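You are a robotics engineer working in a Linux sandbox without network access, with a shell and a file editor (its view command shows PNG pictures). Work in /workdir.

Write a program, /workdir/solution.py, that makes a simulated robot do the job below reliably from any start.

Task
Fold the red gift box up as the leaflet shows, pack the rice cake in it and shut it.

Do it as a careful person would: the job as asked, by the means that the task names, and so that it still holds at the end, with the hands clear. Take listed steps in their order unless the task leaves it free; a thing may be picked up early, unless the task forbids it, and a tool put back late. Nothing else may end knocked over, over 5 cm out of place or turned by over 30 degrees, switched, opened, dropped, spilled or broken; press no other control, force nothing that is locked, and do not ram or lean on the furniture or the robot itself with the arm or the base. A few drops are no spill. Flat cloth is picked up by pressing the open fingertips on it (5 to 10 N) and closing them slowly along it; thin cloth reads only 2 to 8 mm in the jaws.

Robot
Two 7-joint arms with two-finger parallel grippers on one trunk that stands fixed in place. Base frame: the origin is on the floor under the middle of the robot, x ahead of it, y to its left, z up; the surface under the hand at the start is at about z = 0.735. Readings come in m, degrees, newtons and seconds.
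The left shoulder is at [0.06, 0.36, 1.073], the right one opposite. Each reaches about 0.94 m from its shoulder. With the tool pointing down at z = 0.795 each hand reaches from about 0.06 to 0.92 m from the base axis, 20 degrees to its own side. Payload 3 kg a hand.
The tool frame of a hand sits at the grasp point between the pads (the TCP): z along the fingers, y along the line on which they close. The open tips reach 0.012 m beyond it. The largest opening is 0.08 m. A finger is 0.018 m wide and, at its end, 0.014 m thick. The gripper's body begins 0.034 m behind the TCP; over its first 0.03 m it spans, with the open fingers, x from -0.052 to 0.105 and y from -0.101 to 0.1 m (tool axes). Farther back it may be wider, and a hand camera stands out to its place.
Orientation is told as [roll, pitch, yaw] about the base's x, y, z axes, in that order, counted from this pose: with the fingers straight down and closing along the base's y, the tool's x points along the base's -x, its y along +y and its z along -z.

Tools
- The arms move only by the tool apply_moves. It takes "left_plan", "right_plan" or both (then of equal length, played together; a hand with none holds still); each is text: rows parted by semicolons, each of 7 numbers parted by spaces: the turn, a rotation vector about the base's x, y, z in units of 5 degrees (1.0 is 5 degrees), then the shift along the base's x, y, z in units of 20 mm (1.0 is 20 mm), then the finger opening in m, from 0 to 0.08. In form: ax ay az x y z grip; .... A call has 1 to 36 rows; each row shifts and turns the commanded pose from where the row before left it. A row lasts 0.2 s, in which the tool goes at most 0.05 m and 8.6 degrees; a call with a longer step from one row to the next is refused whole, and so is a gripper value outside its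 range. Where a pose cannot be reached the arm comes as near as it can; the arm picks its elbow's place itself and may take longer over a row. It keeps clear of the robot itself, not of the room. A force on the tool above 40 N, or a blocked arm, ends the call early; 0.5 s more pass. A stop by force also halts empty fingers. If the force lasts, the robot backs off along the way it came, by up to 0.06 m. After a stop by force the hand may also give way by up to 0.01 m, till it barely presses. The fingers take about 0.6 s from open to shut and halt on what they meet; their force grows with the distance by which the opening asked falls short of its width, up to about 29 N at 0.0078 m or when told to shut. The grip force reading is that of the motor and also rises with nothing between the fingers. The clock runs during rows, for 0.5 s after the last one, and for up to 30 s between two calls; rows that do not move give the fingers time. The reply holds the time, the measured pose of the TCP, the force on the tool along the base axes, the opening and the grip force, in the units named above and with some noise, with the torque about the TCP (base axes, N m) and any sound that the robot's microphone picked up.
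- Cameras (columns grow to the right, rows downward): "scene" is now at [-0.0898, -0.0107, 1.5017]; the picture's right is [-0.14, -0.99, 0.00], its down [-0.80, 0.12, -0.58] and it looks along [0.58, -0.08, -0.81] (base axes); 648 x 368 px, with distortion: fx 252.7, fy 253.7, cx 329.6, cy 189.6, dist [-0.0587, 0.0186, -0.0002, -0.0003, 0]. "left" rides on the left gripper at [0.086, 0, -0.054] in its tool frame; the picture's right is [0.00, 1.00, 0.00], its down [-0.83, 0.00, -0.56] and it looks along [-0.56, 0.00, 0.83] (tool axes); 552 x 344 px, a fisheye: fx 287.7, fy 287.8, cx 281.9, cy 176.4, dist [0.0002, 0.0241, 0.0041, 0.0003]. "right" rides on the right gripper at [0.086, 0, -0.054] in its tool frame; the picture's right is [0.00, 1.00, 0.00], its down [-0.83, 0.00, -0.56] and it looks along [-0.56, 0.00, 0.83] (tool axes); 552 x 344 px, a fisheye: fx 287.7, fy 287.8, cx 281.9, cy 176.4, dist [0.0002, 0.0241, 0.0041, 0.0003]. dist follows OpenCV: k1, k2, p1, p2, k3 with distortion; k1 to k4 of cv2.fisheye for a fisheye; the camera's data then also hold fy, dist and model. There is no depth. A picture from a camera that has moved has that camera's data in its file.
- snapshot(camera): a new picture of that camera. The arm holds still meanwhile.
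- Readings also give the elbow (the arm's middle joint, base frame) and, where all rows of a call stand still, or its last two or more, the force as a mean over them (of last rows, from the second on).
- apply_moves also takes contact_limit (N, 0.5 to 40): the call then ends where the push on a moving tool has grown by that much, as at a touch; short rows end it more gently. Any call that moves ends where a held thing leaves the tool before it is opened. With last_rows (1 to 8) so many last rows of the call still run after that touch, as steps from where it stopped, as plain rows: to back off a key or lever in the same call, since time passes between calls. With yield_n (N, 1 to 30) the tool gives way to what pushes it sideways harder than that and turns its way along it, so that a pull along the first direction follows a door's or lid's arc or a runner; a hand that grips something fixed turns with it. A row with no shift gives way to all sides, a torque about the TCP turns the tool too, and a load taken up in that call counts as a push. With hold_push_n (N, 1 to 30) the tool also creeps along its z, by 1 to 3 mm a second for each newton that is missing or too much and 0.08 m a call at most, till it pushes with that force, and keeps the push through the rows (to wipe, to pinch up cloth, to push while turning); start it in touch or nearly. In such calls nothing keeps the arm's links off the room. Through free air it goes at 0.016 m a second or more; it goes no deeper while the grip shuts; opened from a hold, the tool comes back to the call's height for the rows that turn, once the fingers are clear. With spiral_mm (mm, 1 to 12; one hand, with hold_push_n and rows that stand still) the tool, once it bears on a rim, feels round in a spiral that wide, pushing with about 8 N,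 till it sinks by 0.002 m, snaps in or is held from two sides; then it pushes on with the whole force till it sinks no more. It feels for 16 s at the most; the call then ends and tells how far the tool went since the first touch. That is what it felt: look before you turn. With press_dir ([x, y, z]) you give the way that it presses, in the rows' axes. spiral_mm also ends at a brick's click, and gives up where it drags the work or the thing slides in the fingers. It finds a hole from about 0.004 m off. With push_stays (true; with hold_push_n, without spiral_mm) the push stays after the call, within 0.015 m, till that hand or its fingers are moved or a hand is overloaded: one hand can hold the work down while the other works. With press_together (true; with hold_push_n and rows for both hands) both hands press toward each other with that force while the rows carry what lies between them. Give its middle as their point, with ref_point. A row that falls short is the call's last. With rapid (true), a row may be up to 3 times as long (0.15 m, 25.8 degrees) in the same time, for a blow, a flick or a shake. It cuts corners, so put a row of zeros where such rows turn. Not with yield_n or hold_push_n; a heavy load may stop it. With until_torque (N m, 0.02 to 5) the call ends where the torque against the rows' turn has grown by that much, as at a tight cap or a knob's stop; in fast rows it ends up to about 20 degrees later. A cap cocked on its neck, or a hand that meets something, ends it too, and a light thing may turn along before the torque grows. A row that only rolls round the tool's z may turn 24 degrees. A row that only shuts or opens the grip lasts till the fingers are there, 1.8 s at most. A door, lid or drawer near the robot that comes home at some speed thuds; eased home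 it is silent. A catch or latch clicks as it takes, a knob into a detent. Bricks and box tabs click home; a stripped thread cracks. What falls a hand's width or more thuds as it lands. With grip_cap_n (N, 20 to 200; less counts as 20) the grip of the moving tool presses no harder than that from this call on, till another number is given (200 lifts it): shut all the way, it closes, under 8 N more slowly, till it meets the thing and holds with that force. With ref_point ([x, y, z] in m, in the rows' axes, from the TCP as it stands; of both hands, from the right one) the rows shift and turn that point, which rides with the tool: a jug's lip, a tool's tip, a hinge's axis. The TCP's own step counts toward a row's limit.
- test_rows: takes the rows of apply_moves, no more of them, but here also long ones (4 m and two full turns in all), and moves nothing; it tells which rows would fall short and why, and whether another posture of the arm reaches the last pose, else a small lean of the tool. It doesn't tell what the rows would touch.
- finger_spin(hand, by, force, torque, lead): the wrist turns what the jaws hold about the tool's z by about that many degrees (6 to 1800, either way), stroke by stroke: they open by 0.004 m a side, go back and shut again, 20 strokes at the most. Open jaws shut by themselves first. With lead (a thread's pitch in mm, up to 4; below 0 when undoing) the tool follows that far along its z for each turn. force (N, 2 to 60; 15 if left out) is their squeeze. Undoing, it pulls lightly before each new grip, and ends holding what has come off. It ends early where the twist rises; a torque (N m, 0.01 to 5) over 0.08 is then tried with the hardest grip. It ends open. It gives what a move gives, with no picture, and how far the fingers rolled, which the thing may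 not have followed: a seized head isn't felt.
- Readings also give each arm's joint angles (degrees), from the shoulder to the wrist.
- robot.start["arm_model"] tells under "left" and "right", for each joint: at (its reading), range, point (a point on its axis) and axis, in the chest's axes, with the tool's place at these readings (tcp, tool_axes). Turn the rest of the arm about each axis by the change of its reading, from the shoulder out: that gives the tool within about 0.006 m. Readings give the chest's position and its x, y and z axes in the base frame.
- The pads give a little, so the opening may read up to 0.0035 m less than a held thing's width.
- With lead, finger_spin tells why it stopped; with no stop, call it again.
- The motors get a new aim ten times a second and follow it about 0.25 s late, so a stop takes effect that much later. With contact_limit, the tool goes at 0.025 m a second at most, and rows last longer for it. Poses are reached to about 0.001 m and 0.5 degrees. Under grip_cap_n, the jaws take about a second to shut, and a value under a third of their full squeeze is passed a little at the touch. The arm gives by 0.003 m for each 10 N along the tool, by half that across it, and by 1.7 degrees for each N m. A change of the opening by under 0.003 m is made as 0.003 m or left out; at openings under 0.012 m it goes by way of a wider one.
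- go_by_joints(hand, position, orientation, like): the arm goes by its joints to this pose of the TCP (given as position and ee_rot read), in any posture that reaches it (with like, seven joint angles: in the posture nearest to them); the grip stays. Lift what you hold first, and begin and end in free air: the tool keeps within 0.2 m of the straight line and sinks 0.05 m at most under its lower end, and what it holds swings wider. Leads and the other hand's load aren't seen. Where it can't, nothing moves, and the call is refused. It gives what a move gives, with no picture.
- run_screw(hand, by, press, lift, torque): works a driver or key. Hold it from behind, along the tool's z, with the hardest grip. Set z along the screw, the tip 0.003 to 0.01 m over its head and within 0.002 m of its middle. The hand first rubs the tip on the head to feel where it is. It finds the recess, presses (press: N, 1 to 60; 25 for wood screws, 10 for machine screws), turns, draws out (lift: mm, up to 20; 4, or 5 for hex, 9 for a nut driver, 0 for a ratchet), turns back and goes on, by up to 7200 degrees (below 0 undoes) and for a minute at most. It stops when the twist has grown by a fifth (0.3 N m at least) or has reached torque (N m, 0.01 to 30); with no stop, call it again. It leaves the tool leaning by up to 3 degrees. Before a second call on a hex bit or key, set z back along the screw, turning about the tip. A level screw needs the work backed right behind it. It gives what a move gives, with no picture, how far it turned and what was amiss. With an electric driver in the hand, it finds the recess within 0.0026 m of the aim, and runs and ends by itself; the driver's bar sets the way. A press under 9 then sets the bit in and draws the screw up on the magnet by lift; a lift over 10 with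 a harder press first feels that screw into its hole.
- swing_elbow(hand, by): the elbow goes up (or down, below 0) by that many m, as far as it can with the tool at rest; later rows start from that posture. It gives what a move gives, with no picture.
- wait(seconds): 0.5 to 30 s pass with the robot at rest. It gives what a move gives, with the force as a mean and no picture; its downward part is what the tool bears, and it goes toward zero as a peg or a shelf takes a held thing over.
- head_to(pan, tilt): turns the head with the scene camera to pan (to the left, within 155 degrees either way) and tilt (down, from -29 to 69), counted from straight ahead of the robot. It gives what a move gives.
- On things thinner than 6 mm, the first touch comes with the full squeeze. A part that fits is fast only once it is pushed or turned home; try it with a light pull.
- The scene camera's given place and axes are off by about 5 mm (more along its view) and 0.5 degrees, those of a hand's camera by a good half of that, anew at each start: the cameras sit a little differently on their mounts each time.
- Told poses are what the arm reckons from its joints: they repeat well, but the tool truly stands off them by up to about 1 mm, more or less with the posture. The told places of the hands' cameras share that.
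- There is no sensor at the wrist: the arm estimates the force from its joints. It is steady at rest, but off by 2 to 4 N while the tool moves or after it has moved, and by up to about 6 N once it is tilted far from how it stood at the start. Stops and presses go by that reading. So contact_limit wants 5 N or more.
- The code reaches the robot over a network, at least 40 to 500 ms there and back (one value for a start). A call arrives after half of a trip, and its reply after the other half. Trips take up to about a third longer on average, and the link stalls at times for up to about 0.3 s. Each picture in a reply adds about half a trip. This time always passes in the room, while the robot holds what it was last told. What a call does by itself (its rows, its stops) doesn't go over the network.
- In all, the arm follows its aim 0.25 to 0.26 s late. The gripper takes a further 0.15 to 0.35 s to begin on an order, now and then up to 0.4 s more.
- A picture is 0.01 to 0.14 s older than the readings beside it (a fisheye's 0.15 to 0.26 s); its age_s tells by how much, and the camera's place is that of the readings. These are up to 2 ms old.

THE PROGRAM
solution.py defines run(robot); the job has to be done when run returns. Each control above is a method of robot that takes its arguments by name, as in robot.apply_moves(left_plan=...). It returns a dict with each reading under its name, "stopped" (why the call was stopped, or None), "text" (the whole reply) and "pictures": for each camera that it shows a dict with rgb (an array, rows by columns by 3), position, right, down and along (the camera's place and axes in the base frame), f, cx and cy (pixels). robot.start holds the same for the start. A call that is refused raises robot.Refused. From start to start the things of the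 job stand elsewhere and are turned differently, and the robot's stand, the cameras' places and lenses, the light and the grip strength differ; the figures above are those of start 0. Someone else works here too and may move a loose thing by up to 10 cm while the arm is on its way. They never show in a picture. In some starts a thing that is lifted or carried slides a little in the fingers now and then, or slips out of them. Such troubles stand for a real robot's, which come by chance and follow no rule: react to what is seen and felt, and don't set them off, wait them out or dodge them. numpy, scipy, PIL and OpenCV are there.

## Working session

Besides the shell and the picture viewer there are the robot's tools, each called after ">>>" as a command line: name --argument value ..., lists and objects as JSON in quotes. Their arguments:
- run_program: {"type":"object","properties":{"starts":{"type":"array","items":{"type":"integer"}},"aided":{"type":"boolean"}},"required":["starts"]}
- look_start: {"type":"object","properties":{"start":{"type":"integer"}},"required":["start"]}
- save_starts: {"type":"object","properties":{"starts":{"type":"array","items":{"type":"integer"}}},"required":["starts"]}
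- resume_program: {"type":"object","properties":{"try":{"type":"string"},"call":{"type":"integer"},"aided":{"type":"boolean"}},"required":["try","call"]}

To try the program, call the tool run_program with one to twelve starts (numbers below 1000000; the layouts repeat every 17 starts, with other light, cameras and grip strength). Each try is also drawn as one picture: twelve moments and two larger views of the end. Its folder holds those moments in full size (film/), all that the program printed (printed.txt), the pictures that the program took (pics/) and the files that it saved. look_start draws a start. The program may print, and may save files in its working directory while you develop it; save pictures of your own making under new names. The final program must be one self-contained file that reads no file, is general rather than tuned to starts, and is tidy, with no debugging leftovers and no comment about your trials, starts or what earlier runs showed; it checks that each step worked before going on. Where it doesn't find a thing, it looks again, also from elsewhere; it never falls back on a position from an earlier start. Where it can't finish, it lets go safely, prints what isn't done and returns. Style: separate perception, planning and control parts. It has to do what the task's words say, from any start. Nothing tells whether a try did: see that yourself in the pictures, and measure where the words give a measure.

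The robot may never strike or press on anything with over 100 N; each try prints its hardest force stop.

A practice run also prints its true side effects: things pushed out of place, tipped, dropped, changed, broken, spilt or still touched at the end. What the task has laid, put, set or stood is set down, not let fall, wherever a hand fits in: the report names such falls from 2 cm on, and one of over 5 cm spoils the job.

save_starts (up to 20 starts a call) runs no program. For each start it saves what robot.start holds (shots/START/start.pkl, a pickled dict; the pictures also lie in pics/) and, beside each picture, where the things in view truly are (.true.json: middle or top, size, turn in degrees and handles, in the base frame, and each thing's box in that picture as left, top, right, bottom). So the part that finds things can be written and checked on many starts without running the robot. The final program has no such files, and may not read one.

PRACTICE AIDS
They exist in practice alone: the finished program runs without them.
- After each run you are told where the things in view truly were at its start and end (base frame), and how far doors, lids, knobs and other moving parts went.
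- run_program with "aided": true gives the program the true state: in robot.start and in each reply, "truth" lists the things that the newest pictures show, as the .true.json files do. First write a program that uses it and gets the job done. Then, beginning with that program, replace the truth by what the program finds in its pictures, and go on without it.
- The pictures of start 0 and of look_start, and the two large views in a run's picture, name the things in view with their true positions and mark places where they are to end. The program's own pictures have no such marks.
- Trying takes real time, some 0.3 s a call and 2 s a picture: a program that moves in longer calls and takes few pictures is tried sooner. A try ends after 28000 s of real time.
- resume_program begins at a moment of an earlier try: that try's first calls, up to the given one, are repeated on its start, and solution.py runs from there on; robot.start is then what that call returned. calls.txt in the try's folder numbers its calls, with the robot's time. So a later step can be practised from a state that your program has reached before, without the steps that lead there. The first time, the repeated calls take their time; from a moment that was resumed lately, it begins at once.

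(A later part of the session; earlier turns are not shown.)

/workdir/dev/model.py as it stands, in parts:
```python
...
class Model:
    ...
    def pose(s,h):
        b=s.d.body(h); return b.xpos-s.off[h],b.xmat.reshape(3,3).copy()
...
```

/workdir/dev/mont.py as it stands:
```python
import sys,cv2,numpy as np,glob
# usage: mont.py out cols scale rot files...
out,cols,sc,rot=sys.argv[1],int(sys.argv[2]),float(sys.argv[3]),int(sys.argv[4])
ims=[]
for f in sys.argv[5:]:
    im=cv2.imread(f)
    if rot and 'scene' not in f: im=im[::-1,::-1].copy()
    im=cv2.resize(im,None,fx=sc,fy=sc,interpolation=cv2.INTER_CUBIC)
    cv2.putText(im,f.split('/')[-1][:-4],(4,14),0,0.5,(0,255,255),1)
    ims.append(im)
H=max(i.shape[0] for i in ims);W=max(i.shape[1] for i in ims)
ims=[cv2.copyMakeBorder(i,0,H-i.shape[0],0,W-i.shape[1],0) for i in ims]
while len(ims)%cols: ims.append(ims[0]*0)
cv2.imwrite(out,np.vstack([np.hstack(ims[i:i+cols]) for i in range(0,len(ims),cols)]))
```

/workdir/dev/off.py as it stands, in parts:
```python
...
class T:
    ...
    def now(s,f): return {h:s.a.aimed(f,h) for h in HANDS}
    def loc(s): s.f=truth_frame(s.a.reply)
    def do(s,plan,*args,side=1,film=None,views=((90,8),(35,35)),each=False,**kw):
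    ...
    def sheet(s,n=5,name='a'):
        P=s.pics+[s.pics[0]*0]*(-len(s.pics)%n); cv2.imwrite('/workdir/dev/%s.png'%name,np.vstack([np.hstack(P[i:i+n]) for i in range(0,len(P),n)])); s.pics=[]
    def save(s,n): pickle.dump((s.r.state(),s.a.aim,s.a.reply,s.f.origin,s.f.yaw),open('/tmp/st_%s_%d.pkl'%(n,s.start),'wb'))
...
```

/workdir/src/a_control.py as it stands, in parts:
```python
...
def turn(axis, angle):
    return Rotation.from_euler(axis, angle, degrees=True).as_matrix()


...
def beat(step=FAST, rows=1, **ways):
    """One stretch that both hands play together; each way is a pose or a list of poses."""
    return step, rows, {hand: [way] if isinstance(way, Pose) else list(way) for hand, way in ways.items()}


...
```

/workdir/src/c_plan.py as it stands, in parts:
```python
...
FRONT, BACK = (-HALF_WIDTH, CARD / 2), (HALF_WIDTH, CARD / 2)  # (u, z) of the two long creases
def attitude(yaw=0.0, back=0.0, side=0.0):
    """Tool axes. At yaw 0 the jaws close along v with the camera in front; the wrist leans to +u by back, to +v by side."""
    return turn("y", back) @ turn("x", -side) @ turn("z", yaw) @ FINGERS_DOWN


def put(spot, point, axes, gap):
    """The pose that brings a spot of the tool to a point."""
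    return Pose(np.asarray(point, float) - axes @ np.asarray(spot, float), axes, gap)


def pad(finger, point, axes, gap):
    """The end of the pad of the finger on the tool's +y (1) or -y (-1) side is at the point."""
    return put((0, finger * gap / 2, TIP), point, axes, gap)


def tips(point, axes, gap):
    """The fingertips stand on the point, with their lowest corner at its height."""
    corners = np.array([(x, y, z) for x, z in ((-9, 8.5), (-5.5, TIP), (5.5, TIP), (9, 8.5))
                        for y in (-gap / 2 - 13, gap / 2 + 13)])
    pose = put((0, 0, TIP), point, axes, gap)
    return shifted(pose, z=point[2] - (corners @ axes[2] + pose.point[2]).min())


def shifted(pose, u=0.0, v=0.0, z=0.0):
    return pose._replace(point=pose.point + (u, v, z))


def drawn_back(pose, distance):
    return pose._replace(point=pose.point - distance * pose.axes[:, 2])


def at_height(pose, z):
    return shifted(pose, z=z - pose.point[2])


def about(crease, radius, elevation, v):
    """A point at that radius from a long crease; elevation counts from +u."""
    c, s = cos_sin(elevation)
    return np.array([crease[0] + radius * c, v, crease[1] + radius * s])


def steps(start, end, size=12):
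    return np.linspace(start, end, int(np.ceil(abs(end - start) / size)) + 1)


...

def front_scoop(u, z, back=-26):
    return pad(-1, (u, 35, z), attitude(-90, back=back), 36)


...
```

View /workdir/start0/pics/000_scene.png

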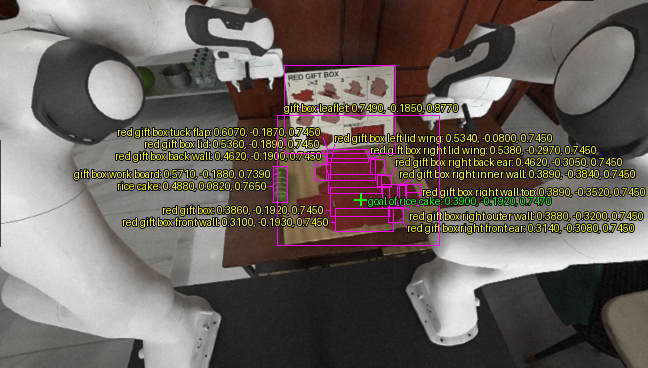

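```bash
cd /workdir; cat dev/rect.py; cat dev/lib.py; cat dev/b.sh; cat dev/e15.py; ls runs/015_start16 runs/015_start16/pics; cat shots/1/pics/000_scene.true.json | head -c 5000
```

```text
import json,cv2,numpy as np,sys
def project(c,P):
    d=P-np.array(c['position']); x=d@np.array(c['right']); y=d@np.array(c['down']); z=d@np.array(c['along'])
    k=c['dist']
    if c.get('model')=='fisheye':
        r=np.hypot(x,y); th=np.arctan2(r,z); t2=th*th
        s=th*(1+t2*(k[0]+t2*(k[1]+t2*(k[2]+t2*k[3]))))/np.maximum(r,1e-9)
        a,b=x*s,y*s
    else:
        x,y=x/z,y/z; r2=x*x+y*y; s=1+r2*(k[0]+r2*(k[1]+r2*k[4]))
        a=x*s+2*k[2]*x*y+k[3]*(r2+2*x*x); b=y*s+k[2]*(r2+2*y*y)+2*k[3]*x*y
    return np.stack([c['f']*a+c['cx'],c['fy']*b+c['cy']],-1)
def rect(f,O,yaw,ur,vr,k,z=0.7468,grid=10):
    c=json.load(open(f+'.json')); im=cv2.imread(f+'.png')
    u=np.arange(ur[1],ur[0],-1/k); v=np.arange(vr[1],vr[0],-1/k)
    U,V=np.meshgrid(u,v,indexing='ij'); a=np.radians(yaw)
    P=np.stack([O[0]+(U*np.cos(a)-V*np.sin(a))/1000,O[1]+(U*np.sin(a)+V*np.cos(a))/1000,U*0+z],-1)
    m=project(c,P).astype(np.float32); o=cv2.remap(im,m[...,0],m[...,1],cv2.INTER_CUBIC)
    o=np.clip(o*1.4,0,255).astype(np.uint8)
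    for g in range(int(np.ceil(ur[0]/grid))*grid,ur[1],grid):
        for h in range(int(np.ceil(vr[0]/grid))*grid,vr[1],grid):
            cv2.circle(o,(int((vr[1]-h)*k),int((ur[1]-g)*k)),1,(255,255,0),-1)
        if g%(2*grid)==0: cv2.putText(o,str(g),(0,int((ur[1]-g)*k)+4),0,0.4,(255,255,255))
    for h in range(int(np.ceil(vr[0]/grid))*grid,vr[1],grid):
        if h%(2*grid)==0: cv2.putText(o,str(h),(int((vr[1]-h)*k)-14,12),0,0.4,(255,255,255))
    return o
if __name__=='__main__':
    a=rect('runs/003_start1/pics/018_right',(0.425,-0.085),-1,(-115,115),(-235,-70),4.5)
    b=rect('runs/003_start1/pics/020_right',(0.425,-0.085),-1,(30,260),(-150,10),4.5)
    cv2.imwrite('dev/a.png',np.hstack([a,b]))
import numpy as np, cv2, json
from scipy.spatial.transform import Rotation as Rot
np.set_printoptions(precision=1,suppress=True,linewidth=200)
R0=np.diag([-1.,1,-1])
def mat(rpy): return Rot.from_euler('xyz',rpy,degrees=True).as_matrix()@R0
def rx(a): return Rot.from_euler('x',a,degrees=True).as_matrix()
def ry(a): return Rot.from_euler('y',a,degrees=True).as_matrix()
def rz(a): return Rot.from_euler('z',a,degrees=True).as_matrix()
SH={'front wall':'F','back wall':'B','lid':'Lid','tuck flap':'T','left front ear':'lfe','left back ear':'lbe','right front ear':'rfe','right back ear':'rbe','left outer wall':'lo','right outer wall':'ro','left wall top':'lt','right wall top':'rt','left inner wall':'li','right inner wall':'ri','left lid wing':'lw','right lid wing':'rw'}
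class X:
    """poses in the box frame, mm; z=0 on the board"""
    def __init__(s,robot,O=None,yaw=None):
        s.r=robot; s.st=dict(robot.start); s.n=0
        if O is None:
            b=[t for t in s.st['truth'] if t['name']=='red gift box'][0]
            O=b['centre'][:2]; yaw=b['yaw']+90
        s.O=np.array([O[0],O[1],0.744]); s.B=rz(yaw)
        s.g={h:round(s.st[h+'_finger_gap'],3) for h in('left','right')}
        s.cmd={h:s.meas(h) for h in ('left','right')}
    def meas(s,h): return (s.B.T@(np.array(s.st[h+'_position'])-s.O)*1000, s.B.T@mat(s.st[h+'_ee_rot']))
    def truth(s):
        o=[]
        for t in s.st.get('truth',[]):
            n=t['name'].replace('red gift box ','')
            if n in SH:
                if abs(t['now'])>0.4: o.append(('%s=%.'+str(s.dec)+'f')%(SH[n],t['now']))
            elif n=='red gift box': o.append('box%s y%.0f t%s'%(s.B.T@(np.array(t['centre'])-s.O)*1000,t['yaw'],t['tilt']))
        return ' '.join(sorted(o))
    def rep(s,tag,hs):
        open('log.jsonl','a').write(json.dumps({'n':s.n,'tag':tag,**{k:v for k,v in s.st.items() if k not in('pictures','arm_model')}},default=lambda a:a.tolist())+'\n')
        o='%d %s t=%.1f'%(s.n,tag,s.st['time_s'])
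        for h in hs:
            p,R=s.meas(h)
            e=np.degrees(Rot.from_matrix(R@s.cmd[h][1].T).magnitude())
            o+=' | %s p%s e%s r%.1f F%s g%.1f/%.0f'%(h[0],p,p-s.cmd[h][0],e,s.B.T@np.array(s.st[h+'_force']),s.st[h+'_finger_gap']*1000,s.st[h+'_grip_force'])
            if s.joints: o+=' q%s'%np.round(s.st[h+'_joint angles']).astype(int)
        if s.st.get('stopped'): o+=' STOP '+str(s.st['stopped'])[:260]
        for l in s.st['text'].split('\n'):
            k=l.split(':')[0]
            if not(k.startswith(('left_','right_','chest','head','time_s','stopped','stops so')) or 'allow a turn' in k): o+=' <<'+l[:200]+'>>'
        print(o,('# '+s.truth()) if s.showtruth else '')
    dec=0; showtruth=True; both=False; joints=False
    def rows(s,h,way,ns,base):
        p0,Ra=base; g0=s.g[h]; out=[]
        for (p,R,g),n in zip(way,ns):
            rv=s.B@Rot.from_matrix(R@Ra.T).as_rotvec(degrees=True); d=s.B@(np.array(p,float)-p0)
            out+=[' '.join('%.5f'%v for v in [*(rv/n/5),*(d/n/20),g])]*n
            p0,Ra=np.array(p,float),R
        return out
    def mv(s,tag='',step=30,rstep=7,frm='cmd',**kw):
        """left=[(p,R,g),..], right=[...]"""
        hs=[h for h in('left','right') if h in kw]; W={}
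        for h in hs:
            w=kw.pop(h); w=[w] if isinstance(w,tuple) else w
            W[h]=[];pp,RR=s.cmd[h];gg=s.g[h]
            for q in w:
                pp=np.array(q[0],float) if q[0] is not None else pp
                RR=q[1] if len(q)>1 and q[1] is not None else RR
                gg=q[2]/1000 if len(q)>2 and q[2] is not None else gg
                W[h].append((pp,RR,gg))
        base={h:(s.cmd[h] if frm=='cmd' else s.meas(h)) for h in hs}
        ns=[]
        for i in range(len(W[hs[0]])):
            n=1
            for h in hs:
                a=W[h][i-1] if i else base[h]; b=W[h][i]
                n=max(n,int(np.ceil(np.linalg.norm(b[0]-a[0])/step)),int(np.ceil(np.degrees(Rot.from_matrix(b[1]@a[1].T).magnitude())/rstep)))
            ns.append(n)
        rows={h:s.rows(h,W[h],ns,base[h]) for h in hs}
        for i in range(0,sum(ns),36):
            s.st=s.r.apply_moves(**{h+'_plan':';'.join(rows[h][i:i+36]) for h in hs},**kw); s.n+=1
            if s.st.get('stopped'): break
        for h in hs: s.cmd[h]=W[h][-1][:2]; s.g[h]=W[h][-1][2]
        s.rep(tag,('left','right') if s.both else hs)
        if s.st.get('stopped'):
            for h in hs: s.cmd[h]=s.meas(h)
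    def sync(s):
        for h in s.cmd: s.cmd[h]=s.meas(h)
    def snap(s,c,tag=None):
        r=s.r.snapshot(camera=c); s.n+=1
        s.st={**s.st,**r}
        p=r['pictures'][c]
        if tag: cv2.imwrite('x_%s.png'%tag,p['rgb'][:,:,::-1])
        print('%d snap %s %s'%(s.n,c,tag),s.truth() if s.showtruth else '')
        return p
    def wait(s,t,hs=('left','right')):
        s.st=s.r.wait(seconds=t); s.n+=1; s.rep('wait',hs)
def at(R,q,P): return np.array(P,float)-R@np.array(q,float)
def cs(a): return np.cos(np.radians(a)),np.sin(np.radians(a))
RL=rz(-90)@R0; RR=rz(90)@R0
#!/bin/bash
cd /workdir; cat dev/lib.py "$@" > solution.py; python3 -c "import ast;ast.parse(open('solution.py').read())"
def run(robot):
    x=X(robot,(0.489,-0.152),5); x.g={'left':0.05,'right':0.036}; x.dec=1
    x.cmd['left']=(np.array([1,70,12.]),x.cmd['left'][1])
    def F(v,z,a): R=rx(a)@RR; return (at(R,(-8.5,0,12),(0,v,z)),R,36)
    x.mv('away',right=[F(-230,70,10)],step=10)
    x.mv('la',left=[((0,70,30),),((0,130,30),rx(-15)@RL),((0,130,12),)],step=5)
    for p,n in [((-60,60,0),1),((-60,60,0),4),((-52,48,0),4),((-52,48,0),0)]:
        x.mv('push',right=[F(-150,60,10),F(-100,62,0),F(-60,60,0),F(*p)],step=10)
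        for i in range(n): x.wait(30,['right'])
        x.mv('away',right=[F(-60,60,0),F(-100,62,0),F(-200,70,10)],step=12)
        for t in (5,15,30,30): x.wait(t,[])
runs/015_start16:
calls.txt
film
film.png
log.jsonl
pics
printed.txt
solution.py
x_a.png
x_p11.png
x_p14.png
x_p17.png
x_p20.png
x_p8.png
x_scene.png

runs/015_start16/pics:
017_left.json
017_left.png
021_left.json
021_left.png
025_left.json
025_left.png
029_left.json
029_left.png
033_left.json
033_left.png
037_left.json
037_left.png
042_scene.json
042_scene.png
{"time_s": 0.0, "things": [{"name": "red gift box", "centre": [0.425, -0.085, 0.745], "size": [0.196, 0.093, 0.003], "yaw": -91.0, "tilt": 0, "foot_top_z": [0.744, 0.747], "box": [357, 193, 412, 225]}, {"name": "rice cake", "centre": [0.563, 0.227, 0.761], "size": [0.142, 0.046, 0.041], "yaw": 50.0, "tilt": 6, "foot_top_z": [0.733, 0.788], "box": [299, 152, 326, 178]}, {"name": "red gift box inside", "top": [0.429, -0.085, 0.747], "size": [0.152, 0.066], "yaw": -91.0}, {"name": "red gift box right lid wing", "centre": [0.574, -0.195, 0.745], "handles": [[0.583, -0.216, 0.745]], "moves": "turns", "axis": [-1.0, 0.01, 0.0], "pivot": [0.573, -0.173, 0.745], "now": 0.0, "shut_open": [90.0, 0.0], "box": [409, 174, 422, 190]}, {"name": "red gift box right back ear", "centre": [0.499, -0.201, 0.745], "handles": [[0.495, -0.215, 0.745]], "moves": "turns", "axis": [-1.0, 0.01, 0.0], "pivot": [0.501, -0.181, 0.745], "now": 0.0, "shut_open": [90.0, 0.0], "box": [411, 190, 423, 204]}, {"name": "red gift box right wall top", "centre": [0.424, -0.246, 0.745], "moves": "turns", "axis": [-1.0, 0.01, 0.0], "pivot": [0.424, -0.242, 0.745], "now": -0.0, "shut_open": [90.0, 0.0], "box": [427, 207, 430, 227]}, {"name": "red gift box right inner wall", "centre": [0.423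, -0.278, 0.745], "handles": [[0.423, -0.299, 0.745]], "moves": "turns", "axis": [-1.0, 0.01, 0.0], "pivot": [0.424, -0.249, 0.745], "now": -0.0, "shut_open": [90.0, 0.0], "box": [429, 206, 447, 229]}, {"name": "red gift box right outer wall", "centre": [0.424, -0.213, 0.745], "moves": "turns", "axis": [-1.0, 0.01, 0.0], "pivot": [0.424, -0.183, 0.745], "now": 0.0, "shut_open": [90.0, 0.0], "box": [411, 202, 428, 228]}, {"name": "red gift box lid", "centre": [0.576, -0.086, 0.745], "moves": "turns", "axis": [-0.01, -1.0, 0.0], "pivot": [0.531, -0.086, 0.745], "now": -0.0, "shut_open": [90.0, 0.0], "box": [365, 166, 410, 190]}, {"name": "gift box leaflet", "centre": [0.789, -0.089, 0.877], "size": [0.42, 0.193, 0.265], "yaw": -91.0, "tilt": 0, "foot_top_z": [0.744, 1.009], "box": [343, 76, 456, 165]}, {"name": "red gift box back wall", "centre": [0.501, -0.086, 0.745], "moves": "turns", "axis": [-0.01, -1.0, 0.0], "pivot": [0.472, -0.085, 0.745], "now": -0.0, "shut_open": [90.0, 0.0], "box": [361, 182, 411, 202]}, {"name": "gift box work board", "centre": [0.61, -0.087, 0.739], "size": [0.55, 0.62, 0.009], "yaw": -91.0, "tilt": 0, "foot_top_z": [0.735, 0.744], "box": [304, 117, 463, 257]}, {"name": "red gift box tuck flap", "centre": [0.646, -0.087, 0.745], "handles": [[0.665, -0.087, 0.745]], "moves": "turns", "axis": [-0.01, -1.0, 0.0], "pivot": [0.62, -0.087, 0.745], "now": -0.0, "shut_open": [90.0, 0.0], "box": [370, 158, 409, 173]}, {"name": "red gift box right front ear", "centre": [0.35, -0.199, 0.745], "handles": [[0.353, -0.214, 0.745]], "moves": "turns", "axis": [-1.0, 0.01, 0.0], "pivot": [0.348, -0.179, 0.745], "now": -0.0, "shut_open": [90.0, 0.0], "box": [410, 224, 422, 239]}, {"name": "red gift box left inner wall", "centre": [0.427, 0.108, 0.745], "handles":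 [[0.427, 0.129, 0.745]], "moves": "turns", "axis": [1.0, -0.01, 0.0], "pivot": [0.427, 0.079, 0.745], "now": -0.0, "shut_open": [90.0, 0.0], "box": [324, 189, 343, 209]}, {"name": "red gift box left lid wing", "centre": [0.576, 0.022, 0.745], "handles": [[0.585, 0.042, 0.745]], "moves": "turns", "axis": [1.0, -0.01, 0.0], "pivot": [0.575, 0.001, 0.745], "now": 0.0, "shut_open": [90.0, 0.0], "box": [354, 167, 368, 182]}]}
```

```bash
cd /workdir; ls runs/003_start1 runs/003_start1/pics runs/002_start1 runs/002_start1/pics; cat runs/015_start16/printed.txt | cut -c1-330 | head -70
```

```text
runs/002_start1:
pics

runs/002_start1/pics:
000_left.json
000_left.png
000_right.json
000_right.png
000_scene.json
000_scene.png

runs/003_start1:
calls.txt
film
film.png
pics
printed.txt
solution.py

runs/003_start1/pics:
000_left.json
000_left.png
000_right.json
000_right.png
000_scene.json
000_scene.png
003_right.json
003_right.png
006_right.json
006_right.png
008_right.json
008_right.png
010_right.json
010_right.png
013_right.json
013_right.png
015_right.json
015_right.png
018_right.json
018_right.png
020_right.json
020_right.png
022_right.json
022_right.png
1 a t=15.8 | l p[-0.7 69.7 25.7] e[-0.7 -0.3  0.7] r0.2 F[0.2 0.6 2.5] g49.9/0 | r p[ -24.  -196.6   37.2] e[-0.  -0.2 -0. ] r0.2 F[-0.   0.6  3.6] g80.0/0 # box[0. 0. 1.] y-85 t0
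2 press t=17.4 | l p[ 0.  70.1 17.4] e[0.  0.1 6.4] r0.1 F[-2.9  4.6 13.4] g49.9/0 | r p[ -24.1 -196.4   24.8] e[-0.1 -0.1  0.6] r0.3 F[-0.5  1.   1.9] g80.0/0 # box[0. 0. 1.] y-85 t0
3 scoop t=20.0 | l p[ 0.5 70.7 17.2] e[0.5 0.7 6.2] r0.1 F[-2.   5.9 13.6] g49.9/0 | r p[ -24.5 -189.2   34.8] e[-0.5 -3.8  1.4] r0.5 F[ 0.9 -6.1  1.1] g80.0/0 # box[0.1 1.  1. ] y-85 t0 ro=3
4 scoop t=22.6 | r p[ -24.5 -167.5   58.5] e[-0.5 -0.1  0.1] r0.1 F[ 0.5 -1.   1.1] g80.0/0 # box[1.2 1.9 1. ] y-85 t0 ri=7 ro=15 rt=8
5 scoop t=26.1 | r p[ -24.8 -127.    98. ] e[-0.8 -0.5  1. ] r0.2 F[ 1.4 -0.5 -1.7] g80.0/0 # box[1.2 1.9 1. ] y-85 t0 ri=7 ro=46 rt=8
6 snap left a box[1.2 1.9 1. ] y-85 t0 ri=7 ro=46 rt=8
7 back t=33.7 | r p[  -0.8 -227.9   20.9] e[-0.8 -0.8  0.5] r0.2 F[ 2.  -1.   1.6] g35.5/0 # box[1.2 1.9 1. ] y-85 t0 ri=1 ro=19 rt=1
8 push t=37.3 | r p[  -1.2 -166.    75.9] e[-1.2 -0.6  0.6] r0.2 F[-0.8 -0.8  0.5] g35.5/0 # box[1.2 1.9 1. ] y-85 t0 ri=7 ro=52 rt=8
9 snap left p8 box[1.2 1.9 1. ] y-85 t0 ri=7 ro=52 rt=8
10 back t=40.0 | r p[  -1.  -207.4   35. ] e[-1.  -1.1  0.6] r0.5 F[0.8 0.9 1.5] g35.5/0 # box[1.2 1.9 1. ] y-85 t0 ri=2 ro=28 rt=2
11 push t=43.6 | r p[  -0.1 -134.9   87.2] e[-0.1 -0.4  1. ] r0.2 F[ 0.6 -1.6  0.7] g35.5/0 # box[1.2 1.9 1. ] y-85 t0 ri=8 ro=66 rt=13
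12 snap left p11 box[1.2 1.9 1. ] y-85 t0 ri=8 ro=66 rt=13
13 back t=46.3 | r p[  -1.1 -186.8   56.7] e[-1.1 -1.4  1.4] r0.2 F[ 1.8 -0.4  3.2] g35.5/0 # box[1.2 1.9 1. ] y-85 t0 ri=8 ro=36 rt=13
14 push t=50.1 | r p[  -1.9 -104.    93.3] e[-1.9 -0.5  1.3] r0.2 F[ 1.1 -0.8  1.6] g35.5/0 # box[1.2 1.9 1. ] y-85 t0 ri=3 ro=90 rt=8
15 snap left p14 box[1.2 1.9 1. ] y-85 t0 ri=3 ro=90 rt=8
16 back t=53.3 | r p[  -0.5 -169.9   73.4] e[-0.5 -1.4  1.4] r0.0 F[-0.3  1.   2.7] g35.5/0 # box[1.2 1.9 1. ] y-85 t0 ri=13 ro=46 rt=20
17 push t=57.5 | r p[ -1.2 -75.1  90.2] e[-1.2 -1.6  0.2] r0.2 F[ 1.9 -0.1  0.8] g35.5/0 # box[1.1 0.9 1. ] y-85 t0 ri=2 ro=111 rt=5
18 snap left p17 box[1.1 0.9 1. ] y-85 t0 ri=2 ro=112 rt=5
19 back t=61.2 | r p[  -0.7 -159.6   83. ] e[-0.7 -1.1  1. ] r0.1 F[-1.   2.4  1.3] g35.5/0 # box[1.1 0.9 1. ] y-85 t0 ri=2 ro=66 rt=5
20 push t=65.6 | r p[ -0.6 -70.6  75.4] e[-0.6 -2.1  1.4] r0.2 F[0.  1.6 1.7] g35.5/0 # box[1.1 0.9 1. ] y-85 t0 ri=2 ro=120 rt=6
21 snap left p20 box[1.1 0.9 1. ] y-85 t0 ri=2 ro=120 rt=6
22 back t=69.7 | r p[  -0.6 -149.5   82.3] e[-0.6 -1.   0.3] r0.1 F[0.8 1.  1.3] g35.5/0 # box[1.1 0.9 1. ] y-85 t0 ri=2 ro=71 rt=5
23 wait t=90.3 | l p[ 1.3 69.9 17.3] e[ 1.3 -0.1  6.3] r0.2 F[ 0.9  3.  12.8] g49.9/0 | r p[  -0.7 -149.5   82.5] e[-0.7 -1.   0.5] r0.2 F[0.7 1.3 1.5] g35.5/0 # box[1.1 0.9 1. ] y-85 t0 ri=2 ro=71 rt=5
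24 snap scene scene box[1.1 0.9 1. ] y-85 t0 ri=2 ro=71 rt=5
```

View /workdir/runs/015_start16/film.png

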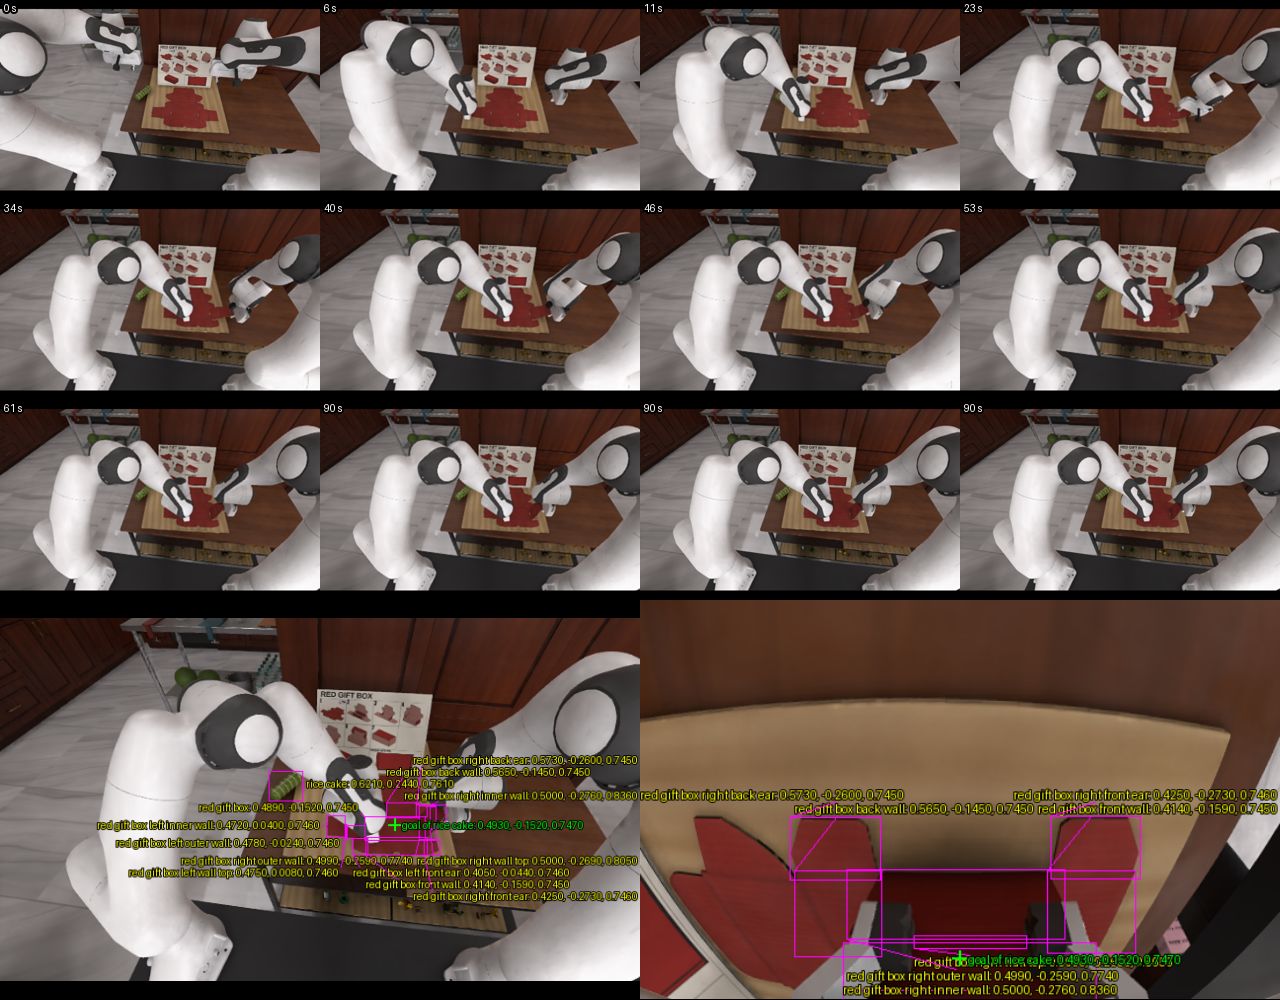

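```bash
cd /workdir; python3 dev/mont.py dev/a.png 2 1.3 0 runs/003_start1/pics/003_right.png runs/003_start1/pics/006_right.png runs/003_start1/pics/008_right.png runs/003_start1/pics/010_right.png runs/003_start1/pics/013_right.png runs/003_start1/pics/015_right.png; cat runs/015_start16/log.jsonl | head -1 | cut -c1-1800
```

```text
{"n": 1, "tag": "a", "stopped": null, "text": "time_s: 15.8\nleft_position: [0.4812, -0.0836, 0.7697]\nleft_ee_rot: [-0.1, -15.1, -84.9]\nleft_force: [0.1, 0.6, 2.5]\nleft_ft_torque: [0.24, 0.16, -0.01]\nleft_finger_gap: 0.0499\nleft_grip_force: 0.1\nleft_joint angles: [28.7, 38.7, 16.3, 119.4, 1.9, 12.2, -46.2]\nleft_elbow: [0.277, 0.2149, 1.27]\nright_position: [0.4812, -0.3509, 0.7812]\nright_ee_rot: [23.9, 0.0, 5.2]\nright_force: [-0.1, 0.6, 3.6]\nright_ft_torque: [-0.15, -0.06, -0.09]\nright_finger_gap: 0.08\nright_grip_force: 0.0\nright_joint angles: [7.3, 19.9, -8.9, 143.1, 55.7, 33.0, -57.9]\nright_elbow: [0.244, -0.349, 1.3418]\nleft joints allow a turn about the tool's z of: [210.0, -210.0]\nright joints allow a turn about the tool's z of: [180.0, -230.0]\nchest position: [-0.0004, 0.0001, 1.0731]\nchest axes: [[1.0, 0.0, 0.0002], [0.0, 1.0, 0.0], [-0.0002, 0.0, 1.0]]\nhead pan, tilt: [7.3, 50.1]", "time_s": 15.8, "left_position": [0.4812, -0.0836, 0.7697], "left_ee_rot": [-0.1, -15.1, -84.9], "left_force": [0.1, 0.6, 2.5], "left_ft_torque": [0.24, 0.16, -0.01], "left_finger_gap": 0.0499, "left_grip_force": 0.1, "left_joint angles": [28.7, 38.7, 16.3, 119.4, 1.9, 12.2, -46.2], "left_elbow": [0.277, 0.2149, 1.27], "right_position": [0.4812, -0.3509, 0.7812], "right_ee_rot": [23.9, 0.0, 5.2], "right_force": [-0.1, 0.6, 3.6], "right_ft_torque": [-0.15, -0.06, -0.09], "right_finger_gap": 0.08, "right_grip_force": 0.0, "right_joint angles":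 [7.3, 19.9, -8.9, 143.1, 55.7, 33.0, -57.9], "right_elbow": [0.244, -0.349, 1.3418], "left joints allow a turn about the tool's z of": [210.0, -210.0], "right joints allow a turn about the tool's z of": [180.0, -230.0], "chest position": [-0.0004, 0.0001, 1.0731], "chest axes": [[1.0, 0.0, 0.0002], [0.0, 1.0, 0.0], [-0.0002, 0.0
```

View /workdir/dev/a.png

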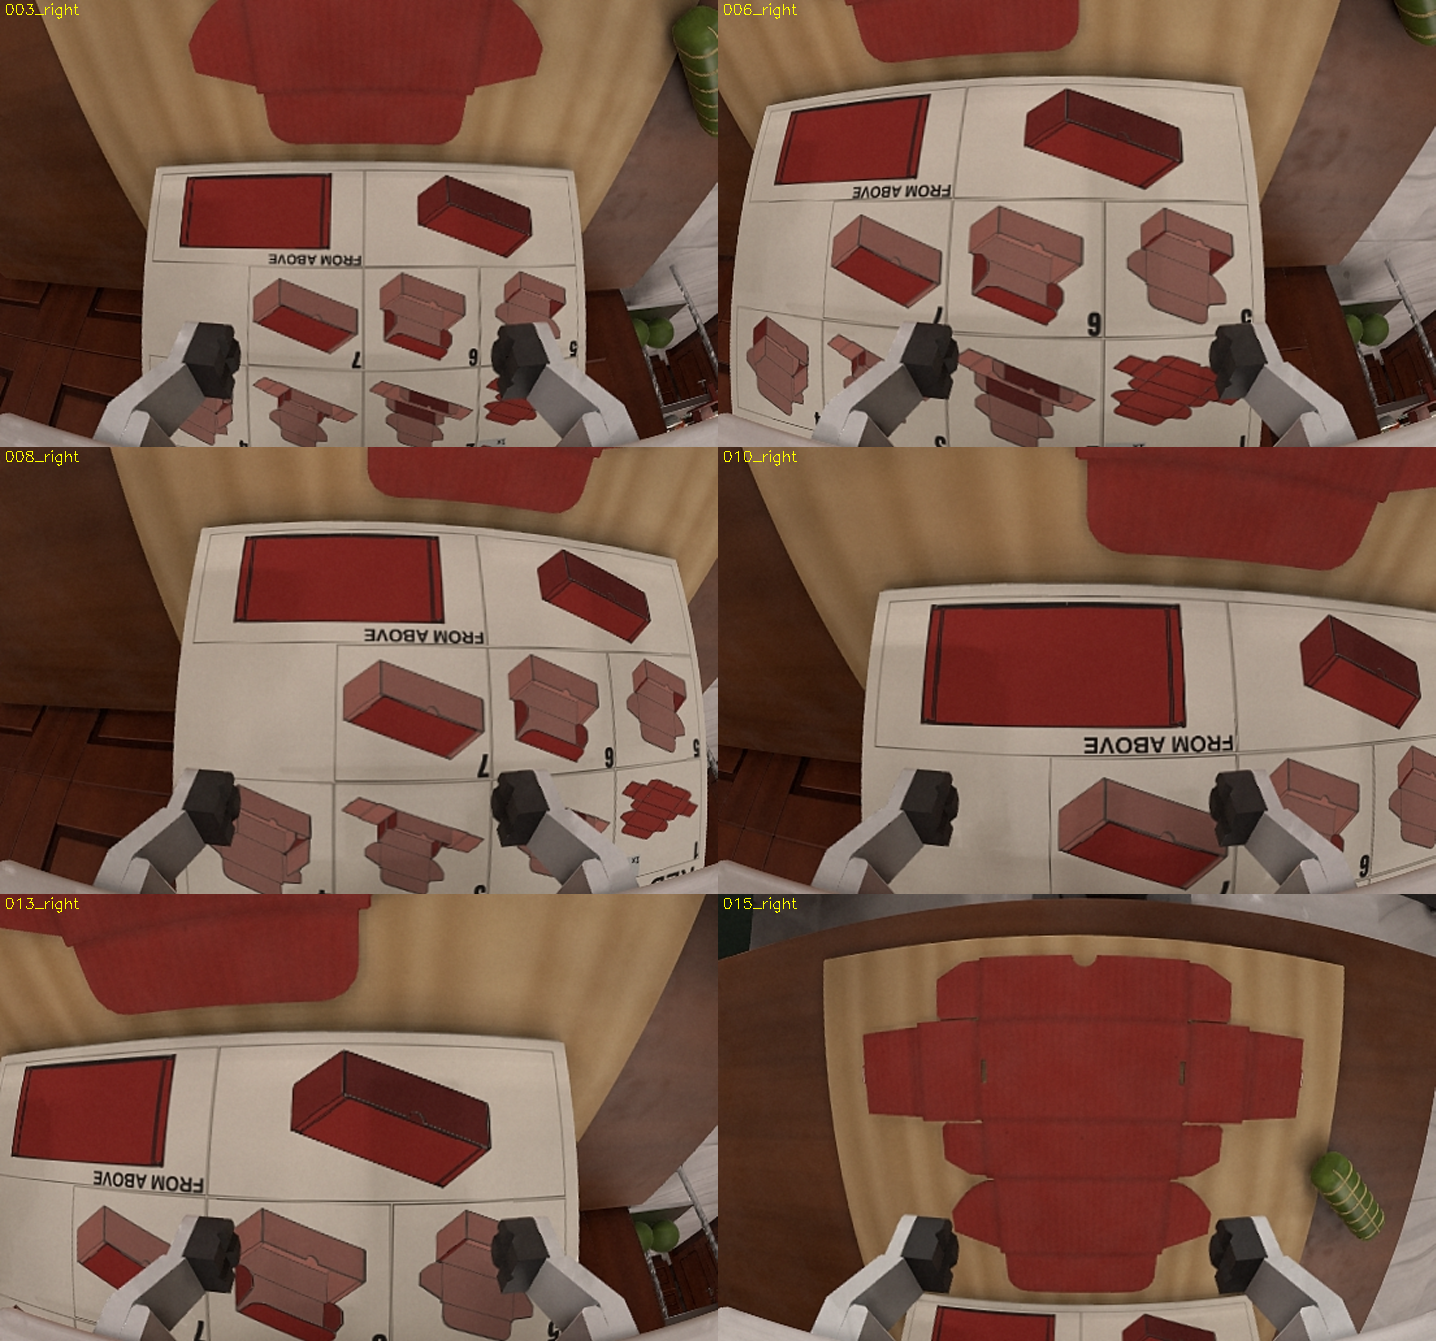

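```bash
cd /workdir; python3 - <<'EOF'
s=open('src/c_plan.py').read()
s=s[:s.index('def front_scoop')]
s+='''def swung(pose, pivot, axis, angle):
    """The pose after a turn about a line through the pivot."""
    swing = turn(axis, angle)
    return Pose(swing @ (pose.point - pivot) + pivot, swing @ pose.axes, pose.gap)


def wall_grip(angle, v, gap=0, reach=40):
    """Jaws astride the front wall, which stands at that angle from flat."""
    return Pose(about(FRONT, reach, 180 - angle, v), attitude(-90, back=angle - 90), gap)


def raise_front_wall(now):
    """The right hand holds the floor; the left lifts the wall's edge off the board's step and takes the wall in its jaws."""
    def holder(z):
        return tips((-12, -45, z), attitude(back=25), 76)

    def scoop(u, z, back=-26):
        return pad(-1, (u, 30, z), attitude(-90, back=back), 30)
    arc = [scoop(*about(FRONT, 50, 180 - a, 0)[::2], back=-32) for a in steps(12, 54)]
    return [beat(left=[at_height(now["left"], 70), scoop(-112, 50)], right=[at_height(now["right"], 50), holder(30)]),
            beat(BRISK, left=scoop(-112, 6), right=holder(6)),
            beat(SLOW, left=scoop(-112, -3), right=holder(-6)),
            beat(SLOW, left=[scoop(-104, -3), scoop(-100, 0, -28), scoop(-97, 5, -32)]),
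            beat(FOLD, left=arc), beat(FOLD, left=wall_grip(58, 30, 30)), beat(left=wall_grip(58, 30))]


def ease_back_crease():
    """With the back wall held down, lifting the floor leaves the lid standing clear of the board."""
    def holder(u, z):
        return tips((u, -45, z), attitude(back=25), 76)
    grip = wall_grip(58, 30)
    arc = [swung(grip, about(BACK, 0, 0, 0), "y", a)._replace(axes=turn("y", a / 3) @ grip.axes) for a in steps(0, 48)]
    arc = [put((0, 0, 40), swung(grip, about(BACK, 0, 0, 0), "y", a).point + 40 * (turn("y", a) @ grip.axes)[:, 2],
               turn("y", a / 3) @ grip.axes, 0) for a in steps(0, 48)]
    return [beat(BRISK, right=[holder(-12, 8), holder(60, 10)]), beat(6, right=holder(60, -5)),
            beat(BRISK, left=arc[1:]), beat(BRISK, left=arc[::-1][1:]), beat(BRISK, right=holder(60, 25))]


def flap_holder(z):
    return tips((0, -148, z), attitude(90, side=-22), 52)


def overbend_front_wall():
    return [beat(right=[tips((60, -120, 60), attitude(back=25), 76)], left=wall_grip(70, 30)),
            beat(left=[wall_grip(a, 30, reach=40) for a in steps(70, 122)], right=flap_holder(70)),
            beat(rows=2), beat(left=[wall_grip(a, 30) for a in steps(122, 66)]),
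            beat(left=wall_grip(66, 30, 30), right=flap_holder(8)), beat(6, right=flap_holder(-6))]


def fold_back_wall(now):
    def pusher(radius, elevation):
        return put((9, 0, TIP), about(BACK, radius, elevation, -25), attitude(back=20), 76)
    arc = [pusher(184, a) for a in steps(14, 140)]
    return [beat(left=[drawn_back(now["left"], 50), shifted(pusher(215, 14), u=-60, z=110), shifted(pusher(215, 12), z=60)]),
            beat(BRISK, left=[pusher(215, 12)]),
            beat(30, left=arc), beat(rows=2),
            beat(left=arc[::-1][:6] + [pusher(225, 72)])]
'''
open('src/c_plan.py','w').write(s)
EOF
cat > dev/o1.py <<'EOF'
exec(open('/workdir/dev/off.py').read())
t=T(1)
t.do(slide_forward,40); t.loc()
t.do(raise_front_wall,film=[16,28,40]); t.do(ease_back_crease,film=[12,30]); t.do(overbend_front_wall,film=[10,40]); t.loc(); t.do(fold_back_wall,film=[17,28,38]); t.loc(); t.save('walls')
t.sheet()
EOF
time python3 dev/o1.py
```

```text
slide_forward t=6 d[-40.   0.] y0.0 t0 |  | Ltip-/board=8 Ltip-/lw=2 Rtip+/board=8 Rtip+/rw=2
raise_front_wall t=14 d[ 2. -0.] y-0.9 t0 | F=57 | !Lblack/Rbody=-2 !Lbody/Rbody=-13 !arms=-35 F/Ltip+=38 F/Ltip-=32 Rtip+/floor=15 Rtip-/floor=16
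ease_back_crease t=16 d[-3.  5.] y0.2 t21 | F=41 B=18 Lid=3 | !Lbody/Rbody=0 !arms=-31 B/Rtip+=29 B/Rtip-=11 F/Lbody=47 F/Ltip+=77 F/Ltip-=51 Rtip+/floor=17 Rtip-/floor=12 Rtip-/rbe=10 TROUBLE stopped in row 9: force on the tool passed its limit (left hand)
overbend_front_wall t=23 d[-7.  7.] y-0.2 t0 | F=56 B=5 | B/Rtip-=2 F/Lbody=43 F/Ltip+=56 F/Ltip-=62 Rtip+/rt=24 Rtip-/rbe=0 Rtip-/rt=16 TROUBLE stopped in row 29: force on the tool passed its limit (right hand)
fold_back_wall t=33 d[0. 0.] y-0.0 t0 | F=55 B=5 | !arms=14 !reachl=7 Rtip+/rt=2 Rtip-/rt=1
real	0m8.737s
user	0m8.306s
sys	0m0.213s
```

View /workdir/dev/a.png

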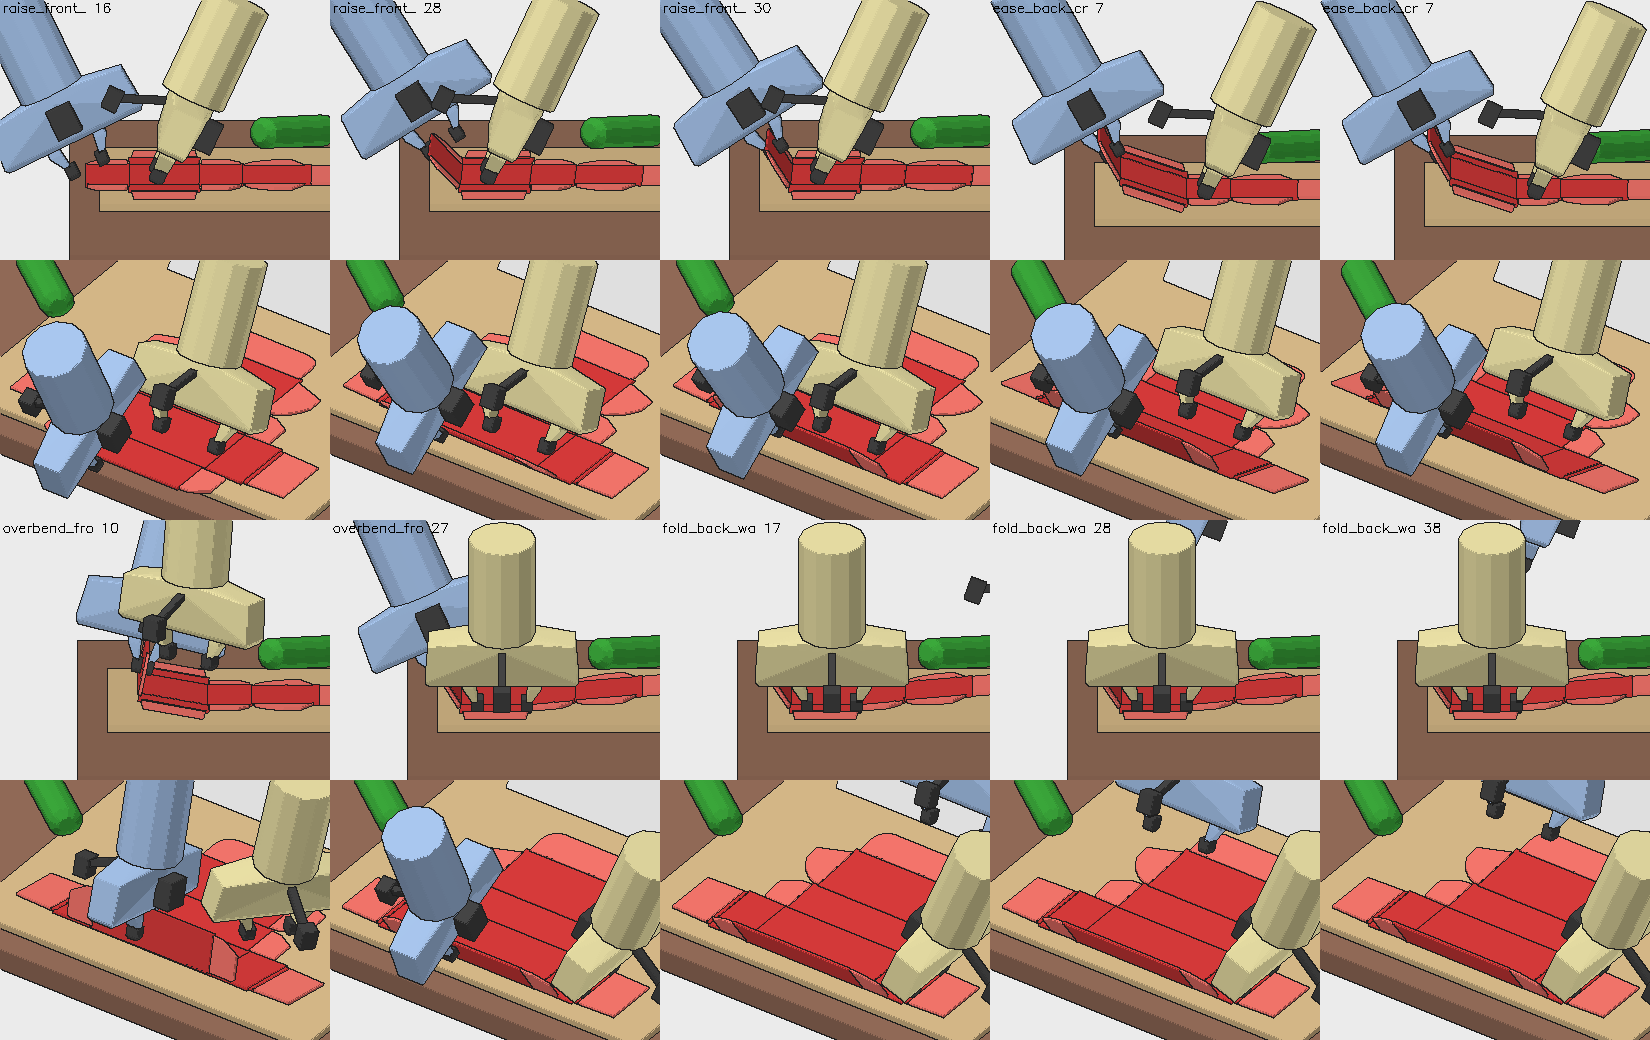

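```bash
cd /workdir; cat > dev/o1.py <<'EOF'
exec(open('/workdir/dev/off.py').read())
t=T(1)
t.do(slide_forward,40); t.loc()
t.do(raise_front_wall,each=True); t.do(ease_back_crease,each=True)
EOF
time python3 dev/o1.py
```

```text
slide_forward t=6 d[-40.   0.] y0.0 t0 |  | Ltip-/board=8 Ltip-/lw=2 Rtip+/board=8 Rtip+/rw=2
raise_front_wall.0 t=10 d[0. 0.] y-0.0 t0 |  | !Lblack/Rbody=-2 !Lbody/Rbody=-13 !arms=-18
raise_front_wall.1 t=11 d[0. 0.] y-0.0 t0 |  | !arms=-27
raise_front_wall.2 t=12 d[-0.  0.] y-0.0 t0 |  | !arms=-28 Rtip+/floor=14 Rtip-/floor=16
raise_front_wall.3 t=14 d[ 2. -0.] y-0.7 t0 | F=8 | !arms=-35 F/Ltip-=10 Rtip+/floor=14 Rtip-/floor=16
raise_front_wall.4 t=16 d[ 2. -0.] y-1.0 t0 | F=51 | !arms=-24 F/Ltip-=9 Rtip+/floor=14 Rtip-/floor=15
raise_front_wall.5 t=17 d[ 2. -0.] y-1.0 t0 | F=38 | !arms=-33 F/Ltip-=5 Rtip+/floor=14 Rtip-/floor=15
raise_front_wall.6 t=18 d[ 2. -0.] y-0.9 t0 | F=57 | !arms=-33 F/Ltip+=37 F/Ltip-=32 Rtip+/floor=15 Rtip-/floor=15
ease_back_crease.0 t=20 d[-3.  3.] y-0.1 t5 | F=50 B=4 | !arms=-31 F/Ltip+=54 F/Ltip-=49 Rtip+/floor=11 Rtip-/floor=10
ease_back_crease.1 t=21 d[-8.  4.] y0.1 t8 | F=49 B=8 | B/Rtip+=17 B/Rtip-=10 F/Lbody=37 F/Ltip+=53 F/Ltip-=55 Rtip-/rbe=5
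ease_back_crease.2 t=22 d[-5.  4.] y0.2 t20 | F=41 B=20 | !arms=12 B/Rtip+=27 B/Rtip-=18 F/Lbody=26 F/Ltip+=49 F/Ltip-=41 Rtip-/rbe=7 TROUBLE stopped in row 2: force on the tool passed its limit (left hand)
ease_back_crease.3 t=23 d[-1.  5.] y0.5 t26 | F=37 B=27 | B/Rtip+=36 B/Rtip-=32 F/Lbody=13 F/Ltip+=61 F/Ltip-=54 Rtip-/rbe=11 TROUBLE stopped in row 1: force on the tool passed its limit (left hand)
ease_back_crease.4 t=24 d[-2.  6.] y0.3 t25 | F=40 B=23 Lid=3 | B/Rtip+=35 B/Rtip-=8 F/Lbody=43 F/Ltip+=49 F/Ltip-=33 Rtip-/rbe=3 TROUBLE stopped in row 1: force on the tool passed its limit (left hand)
real	0m3.677s
user	0m3.737s
sys	0m0.087s
```

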